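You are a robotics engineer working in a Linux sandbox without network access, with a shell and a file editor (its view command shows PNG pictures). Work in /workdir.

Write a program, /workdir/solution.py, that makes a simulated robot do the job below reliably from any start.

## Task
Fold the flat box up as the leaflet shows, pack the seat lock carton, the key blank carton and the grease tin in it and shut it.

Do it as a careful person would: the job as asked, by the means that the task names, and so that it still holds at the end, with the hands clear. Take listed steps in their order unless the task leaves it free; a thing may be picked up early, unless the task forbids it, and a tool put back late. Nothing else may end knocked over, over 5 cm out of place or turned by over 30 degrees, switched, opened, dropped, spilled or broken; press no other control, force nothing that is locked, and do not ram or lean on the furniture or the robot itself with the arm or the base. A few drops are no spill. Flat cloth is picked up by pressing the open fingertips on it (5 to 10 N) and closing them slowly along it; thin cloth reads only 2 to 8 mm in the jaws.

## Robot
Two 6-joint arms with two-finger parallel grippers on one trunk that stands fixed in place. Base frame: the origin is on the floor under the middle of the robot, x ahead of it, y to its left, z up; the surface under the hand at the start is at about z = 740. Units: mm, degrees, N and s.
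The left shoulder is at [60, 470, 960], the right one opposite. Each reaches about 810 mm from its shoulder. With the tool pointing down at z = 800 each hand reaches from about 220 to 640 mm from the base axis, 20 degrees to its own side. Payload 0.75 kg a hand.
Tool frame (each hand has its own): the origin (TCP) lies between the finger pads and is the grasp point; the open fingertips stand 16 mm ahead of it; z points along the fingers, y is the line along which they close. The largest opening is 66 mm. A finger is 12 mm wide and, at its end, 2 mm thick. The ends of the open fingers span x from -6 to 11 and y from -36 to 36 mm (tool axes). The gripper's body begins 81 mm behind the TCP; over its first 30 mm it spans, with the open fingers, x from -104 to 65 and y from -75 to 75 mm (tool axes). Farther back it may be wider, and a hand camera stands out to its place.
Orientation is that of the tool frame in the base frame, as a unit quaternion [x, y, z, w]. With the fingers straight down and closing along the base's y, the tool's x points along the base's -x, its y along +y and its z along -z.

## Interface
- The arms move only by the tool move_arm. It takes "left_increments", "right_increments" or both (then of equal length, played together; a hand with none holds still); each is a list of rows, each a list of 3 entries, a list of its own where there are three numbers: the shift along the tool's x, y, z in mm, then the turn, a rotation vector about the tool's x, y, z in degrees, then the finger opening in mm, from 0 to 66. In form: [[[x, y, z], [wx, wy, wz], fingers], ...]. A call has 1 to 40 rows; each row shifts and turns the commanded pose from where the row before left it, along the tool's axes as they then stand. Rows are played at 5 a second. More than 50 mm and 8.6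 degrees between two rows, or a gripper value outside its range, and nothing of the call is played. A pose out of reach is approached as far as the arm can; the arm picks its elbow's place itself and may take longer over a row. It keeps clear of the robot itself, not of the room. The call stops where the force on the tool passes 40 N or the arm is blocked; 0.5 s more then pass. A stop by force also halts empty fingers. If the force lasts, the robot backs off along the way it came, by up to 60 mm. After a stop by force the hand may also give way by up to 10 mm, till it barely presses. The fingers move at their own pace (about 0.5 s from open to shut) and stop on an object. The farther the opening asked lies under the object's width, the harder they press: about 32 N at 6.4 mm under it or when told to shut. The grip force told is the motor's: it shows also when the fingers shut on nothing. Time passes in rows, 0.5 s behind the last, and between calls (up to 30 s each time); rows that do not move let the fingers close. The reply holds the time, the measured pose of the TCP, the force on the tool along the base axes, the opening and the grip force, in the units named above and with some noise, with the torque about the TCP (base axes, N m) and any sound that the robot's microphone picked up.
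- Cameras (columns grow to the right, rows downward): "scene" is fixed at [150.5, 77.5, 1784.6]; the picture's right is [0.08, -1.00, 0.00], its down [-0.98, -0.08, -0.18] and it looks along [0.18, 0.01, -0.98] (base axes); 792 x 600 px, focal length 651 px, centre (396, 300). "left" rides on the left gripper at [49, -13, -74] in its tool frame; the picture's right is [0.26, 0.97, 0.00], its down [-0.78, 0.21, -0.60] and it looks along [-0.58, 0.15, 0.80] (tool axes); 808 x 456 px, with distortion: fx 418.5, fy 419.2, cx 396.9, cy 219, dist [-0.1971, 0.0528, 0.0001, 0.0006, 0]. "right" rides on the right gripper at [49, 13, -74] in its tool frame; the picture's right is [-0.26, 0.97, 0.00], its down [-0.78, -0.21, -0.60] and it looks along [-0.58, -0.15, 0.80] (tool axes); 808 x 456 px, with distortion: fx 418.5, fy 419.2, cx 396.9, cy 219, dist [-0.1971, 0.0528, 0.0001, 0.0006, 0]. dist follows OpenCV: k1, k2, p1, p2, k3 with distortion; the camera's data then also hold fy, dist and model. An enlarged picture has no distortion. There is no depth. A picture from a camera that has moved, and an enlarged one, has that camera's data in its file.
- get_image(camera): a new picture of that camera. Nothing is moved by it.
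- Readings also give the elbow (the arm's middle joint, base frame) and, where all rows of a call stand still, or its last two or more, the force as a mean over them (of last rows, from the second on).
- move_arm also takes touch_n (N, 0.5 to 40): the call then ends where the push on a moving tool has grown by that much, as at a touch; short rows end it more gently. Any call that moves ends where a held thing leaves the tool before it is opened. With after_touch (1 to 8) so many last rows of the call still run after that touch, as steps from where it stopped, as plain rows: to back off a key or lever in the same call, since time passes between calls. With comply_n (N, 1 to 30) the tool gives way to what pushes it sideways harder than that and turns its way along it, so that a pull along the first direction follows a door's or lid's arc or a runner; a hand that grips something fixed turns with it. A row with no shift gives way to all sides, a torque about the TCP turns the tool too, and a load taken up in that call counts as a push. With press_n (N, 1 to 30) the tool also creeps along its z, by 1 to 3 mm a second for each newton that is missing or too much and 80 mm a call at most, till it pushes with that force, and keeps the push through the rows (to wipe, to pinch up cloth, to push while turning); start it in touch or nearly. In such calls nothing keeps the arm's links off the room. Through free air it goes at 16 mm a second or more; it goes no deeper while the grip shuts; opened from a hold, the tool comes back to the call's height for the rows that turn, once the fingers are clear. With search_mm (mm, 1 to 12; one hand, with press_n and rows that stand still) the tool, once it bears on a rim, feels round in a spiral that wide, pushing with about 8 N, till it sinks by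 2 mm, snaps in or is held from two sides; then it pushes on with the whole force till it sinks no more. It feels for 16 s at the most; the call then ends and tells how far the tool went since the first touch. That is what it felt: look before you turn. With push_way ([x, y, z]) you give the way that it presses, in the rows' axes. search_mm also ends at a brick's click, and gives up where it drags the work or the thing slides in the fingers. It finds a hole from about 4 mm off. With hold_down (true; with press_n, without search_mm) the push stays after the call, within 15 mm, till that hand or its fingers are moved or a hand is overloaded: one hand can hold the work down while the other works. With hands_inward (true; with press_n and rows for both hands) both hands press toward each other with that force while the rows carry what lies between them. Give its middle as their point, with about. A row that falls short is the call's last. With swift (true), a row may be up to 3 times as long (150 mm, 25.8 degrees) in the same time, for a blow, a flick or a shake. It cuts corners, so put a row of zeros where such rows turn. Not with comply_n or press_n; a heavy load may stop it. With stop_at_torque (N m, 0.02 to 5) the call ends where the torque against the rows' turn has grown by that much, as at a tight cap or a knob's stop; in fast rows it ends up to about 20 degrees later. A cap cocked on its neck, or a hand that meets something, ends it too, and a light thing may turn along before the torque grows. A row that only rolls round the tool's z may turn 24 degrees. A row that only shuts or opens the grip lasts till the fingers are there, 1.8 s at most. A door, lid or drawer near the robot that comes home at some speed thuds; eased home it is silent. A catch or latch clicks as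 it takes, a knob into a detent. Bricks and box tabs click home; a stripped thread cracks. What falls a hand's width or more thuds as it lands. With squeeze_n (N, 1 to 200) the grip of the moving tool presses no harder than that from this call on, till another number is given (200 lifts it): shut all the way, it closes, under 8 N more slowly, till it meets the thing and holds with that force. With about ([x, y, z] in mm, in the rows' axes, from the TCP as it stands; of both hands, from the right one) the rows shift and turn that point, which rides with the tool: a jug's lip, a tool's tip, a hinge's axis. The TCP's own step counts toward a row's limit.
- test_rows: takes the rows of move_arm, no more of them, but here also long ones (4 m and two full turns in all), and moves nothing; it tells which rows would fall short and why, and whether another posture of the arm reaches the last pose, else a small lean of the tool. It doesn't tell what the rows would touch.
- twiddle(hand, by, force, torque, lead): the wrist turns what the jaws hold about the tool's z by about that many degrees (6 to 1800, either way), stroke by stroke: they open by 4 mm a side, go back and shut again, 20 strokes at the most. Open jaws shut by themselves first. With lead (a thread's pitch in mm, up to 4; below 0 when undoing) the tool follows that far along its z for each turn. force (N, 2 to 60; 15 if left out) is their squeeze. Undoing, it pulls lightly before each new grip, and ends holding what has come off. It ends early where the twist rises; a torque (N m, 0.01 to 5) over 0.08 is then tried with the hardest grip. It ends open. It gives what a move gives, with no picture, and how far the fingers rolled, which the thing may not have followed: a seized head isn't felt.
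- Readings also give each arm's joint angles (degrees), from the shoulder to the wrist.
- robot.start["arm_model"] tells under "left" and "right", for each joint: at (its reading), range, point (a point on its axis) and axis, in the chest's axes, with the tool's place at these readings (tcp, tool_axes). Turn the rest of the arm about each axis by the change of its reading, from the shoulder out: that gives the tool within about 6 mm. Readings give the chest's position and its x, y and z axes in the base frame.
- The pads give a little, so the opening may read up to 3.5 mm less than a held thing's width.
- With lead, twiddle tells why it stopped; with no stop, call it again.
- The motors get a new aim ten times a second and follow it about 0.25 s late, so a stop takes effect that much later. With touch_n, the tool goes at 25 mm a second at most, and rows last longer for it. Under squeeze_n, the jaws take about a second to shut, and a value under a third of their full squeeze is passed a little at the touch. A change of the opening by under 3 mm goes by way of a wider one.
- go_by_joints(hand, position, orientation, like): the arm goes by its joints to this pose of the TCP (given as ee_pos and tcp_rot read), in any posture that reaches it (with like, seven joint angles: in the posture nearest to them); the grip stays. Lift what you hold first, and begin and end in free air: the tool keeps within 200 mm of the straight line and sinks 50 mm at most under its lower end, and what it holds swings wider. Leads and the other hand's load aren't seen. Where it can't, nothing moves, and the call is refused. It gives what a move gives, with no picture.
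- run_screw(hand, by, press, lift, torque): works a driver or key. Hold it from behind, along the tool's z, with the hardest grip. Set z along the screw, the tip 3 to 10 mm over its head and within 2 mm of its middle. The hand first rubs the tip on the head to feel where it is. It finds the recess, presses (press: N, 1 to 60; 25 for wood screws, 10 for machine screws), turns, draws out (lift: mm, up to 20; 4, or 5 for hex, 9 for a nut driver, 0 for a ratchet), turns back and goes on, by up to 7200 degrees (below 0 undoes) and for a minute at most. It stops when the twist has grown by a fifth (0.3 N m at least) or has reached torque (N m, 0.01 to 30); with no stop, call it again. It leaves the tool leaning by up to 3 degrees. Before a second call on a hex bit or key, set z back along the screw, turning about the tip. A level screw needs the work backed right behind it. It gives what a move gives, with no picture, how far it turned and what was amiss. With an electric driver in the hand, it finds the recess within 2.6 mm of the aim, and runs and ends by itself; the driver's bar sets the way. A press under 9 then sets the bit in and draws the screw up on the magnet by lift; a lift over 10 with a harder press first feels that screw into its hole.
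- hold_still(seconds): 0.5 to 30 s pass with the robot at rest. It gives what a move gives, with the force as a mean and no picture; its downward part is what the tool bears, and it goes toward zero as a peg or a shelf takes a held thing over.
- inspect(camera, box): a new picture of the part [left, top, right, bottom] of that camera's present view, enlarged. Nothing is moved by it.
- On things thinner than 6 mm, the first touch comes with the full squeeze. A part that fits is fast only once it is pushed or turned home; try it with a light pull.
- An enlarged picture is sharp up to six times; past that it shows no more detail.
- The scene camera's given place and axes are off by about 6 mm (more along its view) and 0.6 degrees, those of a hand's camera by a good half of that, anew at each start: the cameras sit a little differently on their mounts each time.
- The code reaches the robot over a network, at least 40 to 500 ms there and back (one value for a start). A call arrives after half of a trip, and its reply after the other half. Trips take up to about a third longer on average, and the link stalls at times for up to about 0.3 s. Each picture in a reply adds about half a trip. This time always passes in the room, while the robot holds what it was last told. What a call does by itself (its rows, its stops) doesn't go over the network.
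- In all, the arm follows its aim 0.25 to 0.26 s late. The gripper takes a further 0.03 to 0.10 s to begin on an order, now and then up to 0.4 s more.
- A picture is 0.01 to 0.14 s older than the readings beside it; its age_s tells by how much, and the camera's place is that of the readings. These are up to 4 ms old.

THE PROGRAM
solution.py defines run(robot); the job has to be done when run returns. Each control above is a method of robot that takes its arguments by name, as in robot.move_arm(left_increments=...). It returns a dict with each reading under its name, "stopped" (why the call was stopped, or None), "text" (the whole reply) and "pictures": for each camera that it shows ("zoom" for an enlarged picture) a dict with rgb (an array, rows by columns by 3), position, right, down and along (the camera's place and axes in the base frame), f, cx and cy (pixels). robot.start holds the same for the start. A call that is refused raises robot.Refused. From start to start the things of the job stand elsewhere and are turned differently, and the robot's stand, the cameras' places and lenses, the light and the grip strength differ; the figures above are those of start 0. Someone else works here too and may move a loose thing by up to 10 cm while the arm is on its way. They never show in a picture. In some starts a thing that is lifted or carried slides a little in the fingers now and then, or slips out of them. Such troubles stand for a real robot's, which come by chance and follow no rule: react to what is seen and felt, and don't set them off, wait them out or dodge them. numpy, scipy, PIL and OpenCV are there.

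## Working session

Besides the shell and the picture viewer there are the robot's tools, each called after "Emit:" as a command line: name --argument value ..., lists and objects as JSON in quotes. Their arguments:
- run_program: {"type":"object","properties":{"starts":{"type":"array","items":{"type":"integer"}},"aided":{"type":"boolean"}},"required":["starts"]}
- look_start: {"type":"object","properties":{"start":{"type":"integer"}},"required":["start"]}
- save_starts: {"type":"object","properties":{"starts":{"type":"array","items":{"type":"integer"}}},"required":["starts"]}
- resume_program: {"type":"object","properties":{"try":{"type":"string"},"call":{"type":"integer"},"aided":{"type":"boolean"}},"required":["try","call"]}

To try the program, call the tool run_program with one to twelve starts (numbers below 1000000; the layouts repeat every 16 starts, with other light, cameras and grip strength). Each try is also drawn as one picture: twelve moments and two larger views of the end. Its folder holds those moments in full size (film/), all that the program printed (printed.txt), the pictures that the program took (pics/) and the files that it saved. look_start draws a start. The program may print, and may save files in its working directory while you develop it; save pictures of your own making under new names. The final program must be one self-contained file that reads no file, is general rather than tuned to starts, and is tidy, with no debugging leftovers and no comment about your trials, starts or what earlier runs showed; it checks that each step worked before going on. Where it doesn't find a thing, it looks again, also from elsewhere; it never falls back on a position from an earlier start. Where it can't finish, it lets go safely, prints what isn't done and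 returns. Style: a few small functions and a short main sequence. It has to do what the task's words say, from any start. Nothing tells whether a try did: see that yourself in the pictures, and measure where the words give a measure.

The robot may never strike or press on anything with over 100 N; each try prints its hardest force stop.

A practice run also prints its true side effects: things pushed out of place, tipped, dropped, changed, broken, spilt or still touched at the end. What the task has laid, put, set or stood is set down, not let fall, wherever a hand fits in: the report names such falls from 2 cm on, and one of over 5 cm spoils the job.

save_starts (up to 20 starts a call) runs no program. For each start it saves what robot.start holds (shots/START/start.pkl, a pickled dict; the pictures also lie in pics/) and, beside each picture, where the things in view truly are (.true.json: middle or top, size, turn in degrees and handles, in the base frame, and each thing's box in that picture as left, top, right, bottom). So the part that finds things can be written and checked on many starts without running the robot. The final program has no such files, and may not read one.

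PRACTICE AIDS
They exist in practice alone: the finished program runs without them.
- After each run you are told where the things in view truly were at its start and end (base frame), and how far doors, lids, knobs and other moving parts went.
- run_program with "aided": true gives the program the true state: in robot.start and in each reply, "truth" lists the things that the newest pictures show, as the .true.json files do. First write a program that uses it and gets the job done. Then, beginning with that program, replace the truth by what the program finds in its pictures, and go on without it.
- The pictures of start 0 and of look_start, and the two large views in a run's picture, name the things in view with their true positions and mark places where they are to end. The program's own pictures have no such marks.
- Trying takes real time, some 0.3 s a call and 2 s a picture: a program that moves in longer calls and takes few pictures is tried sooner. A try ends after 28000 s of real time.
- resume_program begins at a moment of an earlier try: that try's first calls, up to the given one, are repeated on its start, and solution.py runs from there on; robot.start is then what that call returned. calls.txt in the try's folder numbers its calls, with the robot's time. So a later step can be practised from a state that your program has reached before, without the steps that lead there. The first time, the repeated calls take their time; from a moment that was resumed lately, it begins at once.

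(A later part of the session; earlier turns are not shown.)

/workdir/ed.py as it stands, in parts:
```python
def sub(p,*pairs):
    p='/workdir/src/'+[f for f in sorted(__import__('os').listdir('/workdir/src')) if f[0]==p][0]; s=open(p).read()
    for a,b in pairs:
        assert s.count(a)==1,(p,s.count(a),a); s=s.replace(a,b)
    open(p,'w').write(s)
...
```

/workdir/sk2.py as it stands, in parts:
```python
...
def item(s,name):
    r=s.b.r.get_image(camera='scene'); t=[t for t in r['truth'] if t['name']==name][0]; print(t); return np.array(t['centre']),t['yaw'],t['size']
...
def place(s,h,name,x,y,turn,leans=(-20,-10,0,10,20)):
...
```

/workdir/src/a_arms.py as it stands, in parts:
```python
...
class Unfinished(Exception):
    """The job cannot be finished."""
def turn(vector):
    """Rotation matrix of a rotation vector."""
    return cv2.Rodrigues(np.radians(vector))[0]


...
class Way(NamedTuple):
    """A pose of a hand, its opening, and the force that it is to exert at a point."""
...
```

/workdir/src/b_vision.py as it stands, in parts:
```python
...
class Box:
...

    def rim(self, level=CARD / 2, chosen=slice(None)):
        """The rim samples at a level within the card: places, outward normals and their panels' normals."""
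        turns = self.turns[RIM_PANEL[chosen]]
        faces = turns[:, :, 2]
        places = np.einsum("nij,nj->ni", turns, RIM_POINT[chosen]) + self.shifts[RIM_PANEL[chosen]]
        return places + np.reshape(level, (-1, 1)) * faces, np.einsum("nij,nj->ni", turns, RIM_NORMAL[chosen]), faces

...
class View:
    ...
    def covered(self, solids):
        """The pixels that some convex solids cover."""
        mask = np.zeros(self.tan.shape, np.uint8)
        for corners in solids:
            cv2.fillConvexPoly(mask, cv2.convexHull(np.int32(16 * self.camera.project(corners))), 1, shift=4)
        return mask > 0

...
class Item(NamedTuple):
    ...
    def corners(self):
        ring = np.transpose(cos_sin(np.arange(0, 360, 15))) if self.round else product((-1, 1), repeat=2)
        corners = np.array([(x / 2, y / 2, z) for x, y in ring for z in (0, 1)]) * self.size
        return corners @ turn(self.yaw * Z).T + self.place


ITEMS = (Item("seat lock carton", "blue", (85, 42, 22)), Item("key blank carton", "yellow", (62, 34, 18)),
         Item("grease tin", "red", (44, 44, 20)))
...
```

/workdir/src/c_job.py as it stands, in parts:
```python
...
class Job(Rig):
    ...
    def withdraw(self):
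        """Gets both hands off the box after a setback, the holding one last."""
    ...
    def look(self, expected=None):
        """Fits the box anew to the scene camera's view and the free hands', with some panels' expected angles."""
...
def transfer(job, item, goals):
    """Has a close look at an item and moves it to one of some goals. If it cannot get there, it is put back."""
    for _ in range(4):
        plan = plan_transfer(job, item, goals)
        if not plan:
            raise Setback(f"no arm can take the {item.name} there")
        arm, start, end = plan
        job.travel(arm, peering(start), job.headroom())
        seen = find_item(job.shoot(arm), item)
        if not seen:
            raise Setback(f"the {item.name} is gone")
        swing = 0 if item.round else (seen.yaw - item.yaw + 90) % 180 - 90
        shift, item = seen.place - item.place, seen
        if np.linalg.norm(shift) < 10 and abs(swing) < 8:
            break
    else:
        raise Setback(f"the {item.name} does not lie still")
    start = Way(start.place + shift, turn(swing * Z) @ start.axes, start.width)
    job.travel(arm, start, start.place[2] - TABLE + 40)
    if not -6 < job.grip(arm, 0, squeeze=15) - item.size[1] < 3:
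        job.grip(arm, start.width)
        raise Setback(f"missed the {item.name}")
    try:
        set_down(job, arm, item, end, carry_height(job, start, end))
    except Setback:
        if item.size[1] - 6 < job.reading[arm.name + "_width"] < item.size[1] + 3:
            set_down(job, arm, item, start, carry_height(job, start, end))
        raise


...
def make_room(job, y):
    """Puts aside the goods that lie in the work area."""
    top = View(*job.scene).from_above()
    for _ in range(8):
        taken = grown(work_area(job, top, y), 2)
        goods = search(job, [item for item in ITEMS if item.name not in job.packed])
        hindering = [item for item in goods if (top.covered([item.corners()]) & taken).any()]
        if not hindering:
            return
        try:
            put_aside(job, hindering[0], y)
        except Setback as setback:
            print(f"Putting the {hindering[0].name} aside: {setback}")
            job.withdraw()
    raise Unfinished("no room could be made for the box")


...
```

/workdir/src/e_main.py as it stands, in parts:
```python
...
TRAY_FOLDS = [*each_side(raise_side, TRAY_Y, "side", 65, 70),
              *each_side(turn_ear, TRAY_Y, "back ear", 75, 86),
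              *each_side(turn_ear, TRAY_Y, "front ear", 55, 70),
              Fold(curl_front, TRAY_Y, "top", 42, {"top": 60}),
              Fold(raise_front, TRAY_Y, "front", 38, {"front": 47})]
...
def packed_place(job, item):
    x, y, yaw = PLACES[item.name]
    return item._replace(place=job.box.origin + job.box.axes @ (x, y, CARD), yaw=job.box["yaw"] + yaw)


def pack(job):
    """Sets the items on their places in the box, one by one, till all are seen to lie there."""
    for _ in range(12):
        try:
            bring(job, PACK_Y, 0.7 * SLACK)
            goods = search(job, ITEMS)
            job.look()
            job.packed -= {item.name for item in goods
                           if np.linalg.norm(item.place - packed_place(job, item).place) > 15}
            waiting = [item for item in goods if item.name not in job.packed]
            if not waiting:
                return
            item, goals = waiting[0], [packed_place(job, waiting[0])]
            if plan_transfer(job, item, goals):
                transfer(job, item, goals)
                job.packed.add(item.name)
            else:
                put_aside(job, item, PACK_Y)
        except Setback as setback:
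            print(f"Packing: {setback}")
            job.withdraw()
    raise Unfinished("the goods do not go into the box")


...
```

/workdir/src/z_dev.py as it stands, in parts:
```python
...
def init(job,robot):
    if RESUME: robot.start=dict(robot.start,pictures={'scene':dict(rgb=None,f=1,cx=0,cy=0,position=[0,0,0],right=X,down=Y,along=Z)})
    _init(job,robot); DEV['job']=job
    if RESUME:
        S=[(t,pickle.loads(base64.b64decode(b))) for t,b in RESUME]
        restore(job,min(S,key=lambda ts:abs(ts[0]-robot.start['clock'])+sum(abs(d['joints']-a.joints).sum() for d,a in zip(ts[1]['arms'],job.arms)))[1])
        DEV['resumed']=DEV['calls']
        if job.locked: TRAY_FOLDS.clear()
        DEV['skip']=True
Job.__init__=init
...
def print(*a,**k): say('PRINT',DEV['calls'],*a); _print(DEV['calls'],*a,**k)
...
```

View /workdir/runs/081_start9/film.png

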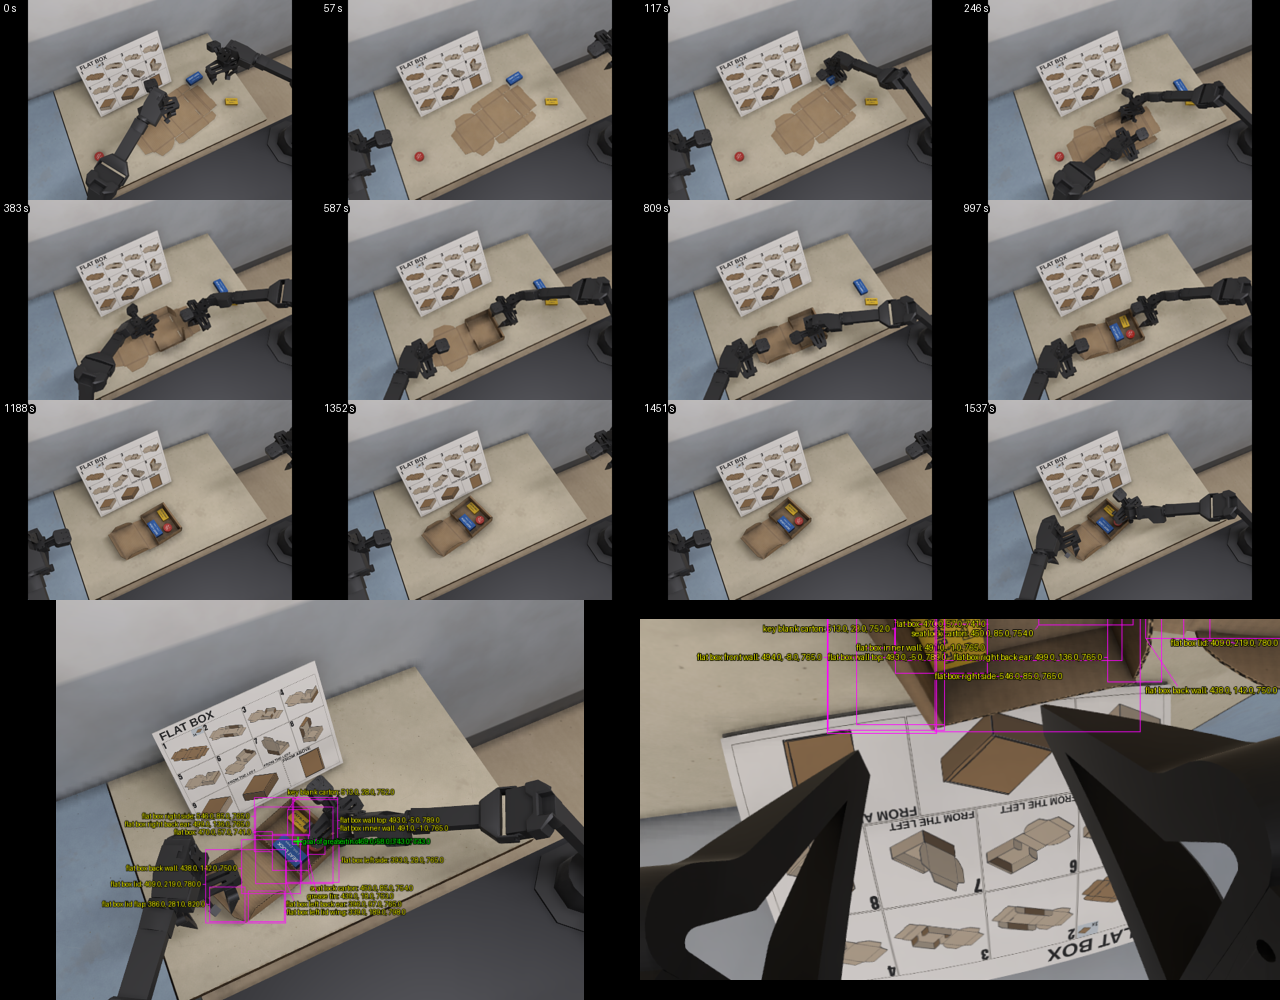

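```bash
cd /workdir; cat > e.py <<'EOF'
from ed import *
sub('c',('''        hindering = [item for item in goods if (top.covered([item.corners()]) & taken).any()]
''','''        hindering = [item for item in goods if (top.covered([item.corners()]) & taken).any()
                     and not (job.locked and job.box.holds(item.place))]
'''),
('''            job.withdraw()
    raise Unfinished("no room could be made for the box")''','''            job.withdraw()
            job.look()
    raise Unfinished("no room could be made for the box")'''),
('''    start = Way(start.place + shift, turn(swing * Z) @ start.axes, start.width)
''','''    opening = item.size[1] + 10 if job.box.holds(item.place) else start.width
    start = Way(start.place + shift, turn(swing * Z) @ start.axes, opening)
'''))
sub('b',('''    def rim(self, level''','''    def plan(self, points):
        """The x and y of some points in box axes."""
        return (points - self.origin) @ self.axes[:, :2]

    def holds(self, point):
        return (abs(self.plan(point)) < (81, 69)).all()

    def rim(self, level'''))
sub('e',('''def pack(job):
    """Sets the items on their places in the box, one by one, till all are seen to lie there."""''','''def lies_well(job, item):
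    """Whether an item is in the box, clear of the lid's wings and flap and of the places of those still to come."""
    outline = job.box.plan(item.corners())
    low, high = outline.min(0), outline.max(0)
    places = [job.box.plan(packed_place(job, other).corners()) for other in ITEMS if other.name not in job.packed]
    return (low > (-75, -55)).all() and (high < (75, 69)).all() and not any(
        (low < place.max(0) + 3).all() and (high > place.min(0) - 3).all() for place in places)


def pack(job):
    """Sets the items on their places in the box, one by one, till all are seen to lie there."""'''),
('''            job.packed -= {item.name for item in goods
                           if np.linalg.norm(item.place - packed_place(job, item).place) > 15}
''','''            job.packed &= {item.name for item in goods if lies_well(job, item)}
'''))
sub('z',("        if job.locked: TRAY_FOLDS.clear()\n","        if job.locked: TRAY_FOLDS.clear(); globals()['lock']=lambda job:None\n"))
EOF
PYTHONPATH=. python3 e.py; sed -n 86,108p runs/080_start9/log.txt | cut -c1-200; sed -n 86,94p runs/080_start100/log.txt | cut -c1-200; cat src/d_skills.py | sed -n '/^def raise_back/,$p'
```

```text
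  bring 428
  room 428
  look 435  (391,-120,1.1) err(4.8,1.6,0.1) front89 top83/90 inner96/90 flap53 FS89 FFE90 NS89 NFE90 NBE93 NW92
  drag 435 [ 395.4 -118.2] 1 right
  look 445  (387,-7,-0.3) err(4.7,1.5,-0.2) front89 top83/90 inner96/90 flap53 FFE90 FW91 NFE90 NBE93 NW92
  look 450 hold (387,-6,-0.3) err(5.0,1.4,-0.2) front89 top83/90 inner96/90 FS89 FFE90 FBE95/98 FW91 NS89 NBE93
  look 464  (388,-6,0.0) err(4.6,1.5,-0.2) front89 top83/90 inner96/90 back24 flap50 FFE90 FBE95/99 FW91 NBE93 NW92
== 464 pack goods
  bring 464
  look 470  (388,-6,0.0) err(4.6,1.6,-0.2) front89 top83/90 inner96/90 back24 flap50 FFE90 FBE95/99 FW91 NBE93 NW92/89
  transfer 470 seat lock carton [ 488.4 -370.3  739.9] 1 -> [array([392.7,  32.9, 742.8])]
  bring 481
  look 489  (387,-6,-0.3) err(4.9,2.0,0.2) front89 top83/90 inner96/90 back24 flap50 FFE90 FW91 NFE90 NBE93 NW92/88
  transfer 489 key blank carton [ 389.  -376.9  740. ] 65 -> [array([426.1, -23.1, 742.8])]
  bring 500
  look 508  (386,-9,0.9) err(5.0,1.5,-0.2) front89 top84/90 inner96/90 back24 flap50 FFE90 FW91 NFE90 NBE92 NW92/89
  transfer 508 grease tin [404.5 344.1 740. ] 111 -> [array([358.2, -24.9, 742.8])]
  bring 519
  NOTE 520 right hand out of reach, approached as far as the arm can: row 8 (row 8: the arm would meet the other arm; short by 28.0 mm and 1.0 degrees)
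PRINT 520 Packing: out of reach
  NOTE 522 left hand out of reach, approached as far as the arm can: row 1 (row 1: the arm would meet the other arm; short by 31.0 mm and 1.0 degrees)
  bring 522
  NOTE 523 right hand out of reach, approached as far as the arm can: row 2 (row 2: the arm would meet the other arm; short by 29.0 mm and 2.0 degrees)
  look 558  (388,4,-1.0) err(2.5,-0.3,-0.1) front90 top81/90 inner98/90 back24 FS89 FFE90 FBE95 NS89 NFE90 NBE93
== 558 pack goods
  bring 558
  look 568  (388,4,-1.0) err(2.5,-0.3,-0.1) front90 top81/90 inner98/90 back24 FS89 FFE90 FBE95 NS89 NFE90 NBE93
  transfer 568 seat lock carton [ 513.  -389.9  739.4] 124 -> [array([390. , -33. , 742.8])]
  bring 579
  NOTE 580 left hand out of reach, approached as far as the arm can: row 8 (row 8: the arm would meet the other arm; short by 13.0 mm and 1.0 degrees)
PRINT 580 Packing: out of reach
  NOTE 582 right hand out of reach, approached as far as the arm can: row 1 (row 1: the arm would meet the other arm; short by 33.0 mm and 1.0 degrees)
def raise_back(job, name):
    """Pulls the lid up by its flap, so that the card creases at the foot of the back wall and not at the lid."""
    def at_flap(back, flap, width=0, pull=0, radius=26):
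        lid = min(0.3 * back, 5)
        force = pull * raised(Y, back) + min(pull, 1) * raised(Y, back + 90)
        point = on_panel(LID, (back, lid, flap), radius, 0)[0]
        return tip(point, across(back + lid + flap - 90), width, 0, force, inset=8)

    hold_down(job, FRONT, 0, 15, 19, 11)
    back, flap = job.box["back"], max(job.box["flap"], 48)
    job.reach(LID, at_flap(back, flap, 30, radius=62))
    job.move(LID, at_flap(back, flap, 30), 12)
    job.grip(job.arm(LID), 0)
    job.work(LID, [at_flap(angle, np.interp(angle, (38, 54, 70), (flap, 40, 28)), pull=1.5)
                   for angle in (3, 8, 14, 22, 30, 38, 46, 54, 62, 70) if angle > back])
    job.work(LID, [at_flap(*angles) for angles in ((62, 36), (54, 44), (46, 52), (38, 52), (32, 50))])
    job.grip(job.arm(LID), 25)
    job.move(LID, at_flap(32, 50, 25, radius=75))


def swing_lid(job):
    """Pushes the lid up from behind till the back wall stands, and on till the wings have entered."""
    def behind(back, lid, radius, gap, lean, force):
        point, inward = on_panel(LID, (back, lid), radius, gap)
        return tip(point, along(LID, lean), force=force * inward, toward=inward)

    back, lid = job.box["back"], job.box["lid"]
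    job.reach(LID, behind(back - 2, lid, 175, 8, 65, 0))
    rows = ((28, 2, 112, 4, 65, .3), (38, 3, 110, 2, 65, .5), (48, 4, 108, 1.4, 65, .7), (58, 5, 106, 1.4, 62, .8),
            (68, 6, 102, 1.4, 59, 1), (78, 7, 102, 1.4, 56, 1), (86, 8, 102, 1.4, 53, 1), (91, 12, 102, 1.4, 50, 1),
            (90, 22, 102, 1.4, 48, 1), (90, 32, 102, 1.4, 48, 1), (89, 42, 96, 1.4, 48, 1), (89, 49, 93, 1.4, 49, 1))
    job.work(LID, [behind(back - 4, lid, radius, 8, 65, 0) for radius in (150, 115)]
             + [behind(*row) for row in rows if row[0] + row[1] > back + lid] + [behind(89, 55, 90, 1.4, 50, 1)])


def tuck_flap(job):
    """Folds the flap in with one finger and presses the lid home with the other, the back wall propped."""
    def straddle(slope, flap, radius, lean, back=85, gap=CARD / 2, share=1, down=0):
        point, inward = on_panel(LID, (back, slope - back, flap), radius, gap)
        cos, sin = cos_sin(flap)
        folding = share * 120 * np.clip((flap - 42) / 48, 0, 1) / radius  # from the creases' moments, 120 N mm
        lowering = share * (120 - folding * (radius + 128 * cos)) / (128 * sin)
        force = folding * inward + lowering * raised(Y, slope + flap) - down * Z
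        return tip(point, across(lean), 31, -1, force, inset=1)

    def on_lid(slope, lean, down, forward=0, width=48, gap=CARD / 2):
        return tip(on_panel(LID, (86, slope - 86), 104, gap)[0], across(lean), width, 1, (0, forward, -down))

    def prop(y, z, force=ZERO):
        return tip((0, y, z), along(LID, 45), 50, force=force, toward=-Y)

    def together(ways):
        job.play({job.arm(FRONT): [job.box.world(way) for way in ways],
                  job.arm(LID): [job.box.world(prop(72, 36, -way.force * [.7, .7, 0])) for way in ways]})

    job.holder = None
    job.shift(FRONT, 25 * Z - 45 * Y)
    job.move(FRONT, straddle(144, 41, 28, 40, 89, 24).moved(-35 * Y))
    job.move(FRONT, straddle(144, 41, 28, 40, 89, 13))
    job.work(FRONT, [straddle(144, 41, 28, 40, 89, 6, 0), straddle(144, 44, 28, 40, 89, share=.3),
                     straddle(145, 50, 28, 40, 88, share=.6), straddle(146, 57, 28, 40, 86)])
    job.shift(LID, 25 * Y + 20 * Z)
    for y, z in ((95, 85), (82, 40), (73, 36)):
        job.move(LID, prop(y, z))
    together([straddle(146, *row) for row in ((67, 27, 35), (77, 26, 30), (87, 25, 25), (97, 24, 22), (106, 24, 20))])
    together([straddle(*row, down=.5) for row in ((151, 106, 24, 24), (156, 106, 24, 29), (160, 105, 24, 33))])
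    together([straddle(164, 103, 24, 37, down=.8), straddle(168, 100, 24, 40, down=.8)])
    together([on_lid(168, 32, 2, 3, 33), on_lid(168, 24, 2, 1.5, 37), on_lid(168, 15, 2, 0, 42), on_lid(168, 6, 2)])
    together([on_lid(172, 3, 3), on_lid(176, 0, 4), on_lid(179, 0, 5), on_lid(180, 0, 5)])
    together([on_lid(180, 0, 2), on_lid(179, 0, 0), on_lid(179, 0, 0, gap=10), on_lid(179, 0, 0, gap=40)])
    job.shift(LID, 30 * Y + 40 * Z)


def shut_lid(job, name):
    hold_wall_top(job, 45)
    swing_lid(job)
    tuck_flap(job)
```

```bash
cd /workdir; ./build dev resume=080_start9:519,080_start100:579
```

```text
resume 080_start9 (519, 'bring') 953.1
resume 080_start100 (579, 'bring') 1152.6
```

Emit:
resume_program --try "080_start9" --call 519 --aided true

```text
start 9: the program ran to its end; ended at 1056 s after 54 calls; force stops 0; side effects: none; picture: runs/082_start9/film.png
truly, at the start (base frame, mm): flat box middle [440.0, -122.0, 741.0], turned 13.0 degrees; seat lock carton middle [590.0, -270.0, 751.0], turned -80.0 degrees; flat box inside top [439.0, -121.0, 743.0], turned 13.0 degrees; key blank carton middle [385.0, -378.0, 749.0], turned -115.0 degrees; grease tin middle [398.0, 342.0, 750.0], turned -51.0 degrees; flat box left front ear middle [358.0, -238.0, 741.0], turned to -0.0 degrees (shut 90.0, open 0.0); flat box wall top middle [466.0, -239.0, 741.0], turned to -0.0 degrees (shut 90.0, open 0.0); flat box inner wall middle [472.0, -265.0, 741.0], turned to 0.0 degrees (shut 90.0, open 0.0); flat box front wall middle [460.0, -213.0, 741.0], turned to -0.0 degrees (shut 90.0, open 0.0); flat box left lid wing middle [307.0, 35.0, 741.0], turned to 0.0 degrees (shut 90.0, open 0.0); flat box lid middle [400.0,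 53.0, 741.0], turned to -0.0 degrees (shut 90.0, open 0.0); flat box lid flap middle [382.0, 134.0, 741.0], turned to 0.0 degrees (shut 90.0, open 0.0); flat box left side middle [337.0, -146.0, 741.0], turned to -0.0 degrees (shut 90.0, open 0.0); flat box back wall middle [419.0, -32.0, 741.0], turned to -0.0 degrees (shut 90.0, open 0.0); flat box left back ear middle [317.0, -56.0, 741.0], turned to 0.0 degrees (shut 90.0, open 0.0); flat box right front ear middle [563.0, -192.0, 741.0], turned to -0.0 degrees (shut 90.0, open 0.0)
truly, at the end (base frame, mm): flat box middle [384.0, -125.0, 741.0], turned 1.0 degrees; flat box wall top middle [385.0, -191.0, 789.0], turned to 83.5 degrees (shut 90.0, open 0.0)
truly, parts that move: flat box left front ear turns from 90 (shut) to 0 (open) degrees: -0 at the start, -0 to 89.9 on the way, 89.6 at the end; flat box wall top turns from 90 (shut) to 0 (open) degrees: -0 at the start, -0 to 83.5 on the way, 83.5 at the end; flat box inner wall turns from 90 (shut) to 0 (open) degrees: 0 at the start, 0 to 95.6 on the way, 95.6 at the end; flat box front wall turns from 90 (shut) to 0 (open) degrees: -0 at the start, -0 to 89.6 on the way, 89.4 at the end; flat box left lid wing turns from 90 (shut) to 0 (open) degrees: 0 at the start, 0 to 91.7 on the way, 91.7 at the end; flat box lid turns from 90 (shut) to 0 (open) degrees: -0 at the start, -0.6 to 92.4 on the way, 91.3 at the end; flat box lid flap turns from 90 (shut) to 0 (open) degrees: 0 at the start, 0 to 135.5 on the way, 88.1 at the end; flat box left side turns from 90 (shut) to 0 (open) degrees: -0 at the start, -0 to 89.6 on the way, 89.6 at the end
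573 The box is folded, packed and shut.
BRIEF 573 cpu5 1055.8 packed drag lid=91/114 | (384,-125,0.8) err(4.1,1.3,0.2) front89 top84/90 inner96/90 lid91/114 flap88/75 FFE90 FW91 NS90 NFE90 NBE91/94 NW92
```

```bash
cd /workdir; cut -c1-200 runs/082_start9/log.txt | tail -12; python3 - <<'EOF'
import cv2,glob
fs=sorted(glob.glob('/workdir/runs/082_start9/pics/*.png'))[-3:]; print(fs)
import numpy as np
ims=[cv2.resize(cv2.imread(f),(600,400)) for f in fs]; cv2.imwrite('/workdir/pics/m.png',np.hstack(ims))
EOF
```

```text
== 519 pack goods
  bring 519
  look 528  (383,-10,0.9) err(5.0,1.6,-0.0) front89 top83/90 inner96/90 back24 flap50 FBE92/100 FW91 NFE90 NBE92 NW92/88
== 528 shut_lid lid
  bring 528
  room 528
  look 535  (383,-10,0.9) err(5.0,1.7,-0.1) front89 top83/90 inner96/90 back24 flap50 FFE90 FW91 NFE90 NBE92 NW92/88
  drag 535 [388.   -8.3] 1 right
  look 545  (387,-119,1.1) err(4.3,1.6,0.1) front89 top83/90 inner96/90 flap50 FS89 FFE90 NS89 NFE90 NBE92 NW92/89
  look 550 hold (387,-118,1.3) err(4.7,1.2,0.1) front89 top83/90 inner96/90 back23 flap50 FS89 FFE90 FBE92/101 NS89 NFE90 NBE92
  look 572  (384,-125,0.8) err(4.1,1.3,0.2) front89 top84/90 inner96/90 lid91/114 flap88/75 FFE90 FW91 NS90 NFE90 NBE91/94 NW92
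PRINT 573 The box is folded, packed and shut.
['/workdir/runs/082_start9/pics/626_zoom.png', '/workdir/runs/082_start9/pics/627_left.png', '/workdir/runs/082_start9/pics/628_right.png']
```

View /workdir/pics/m.png

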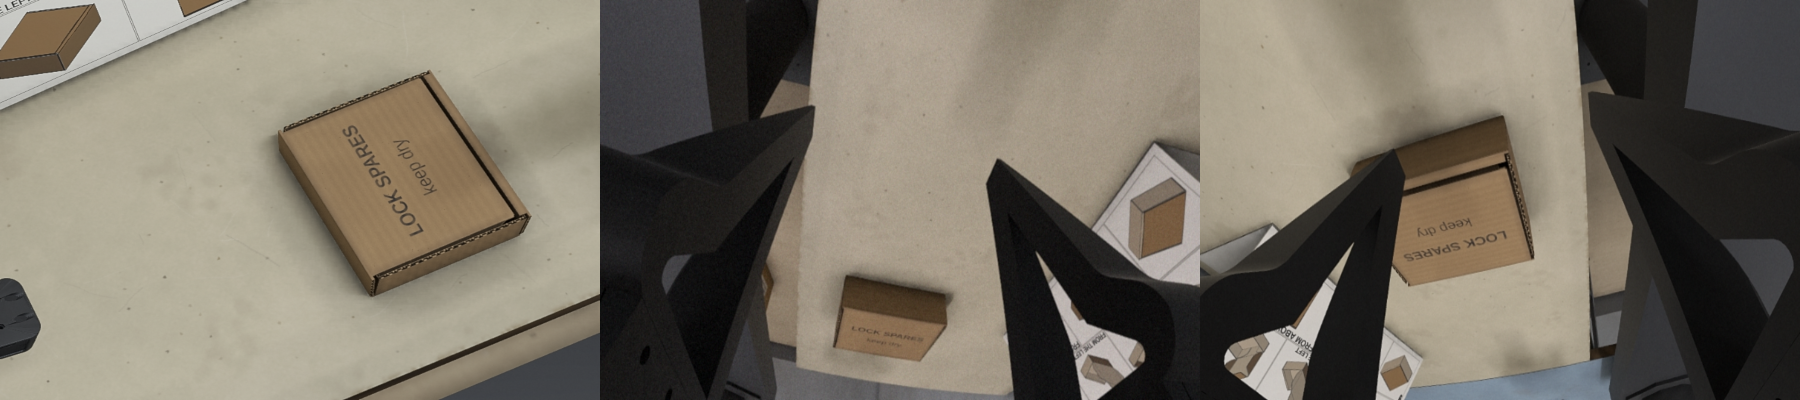

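```bash
cd /workdir; cp -r src src_082; ./build dev
```

```text
(no output)
```

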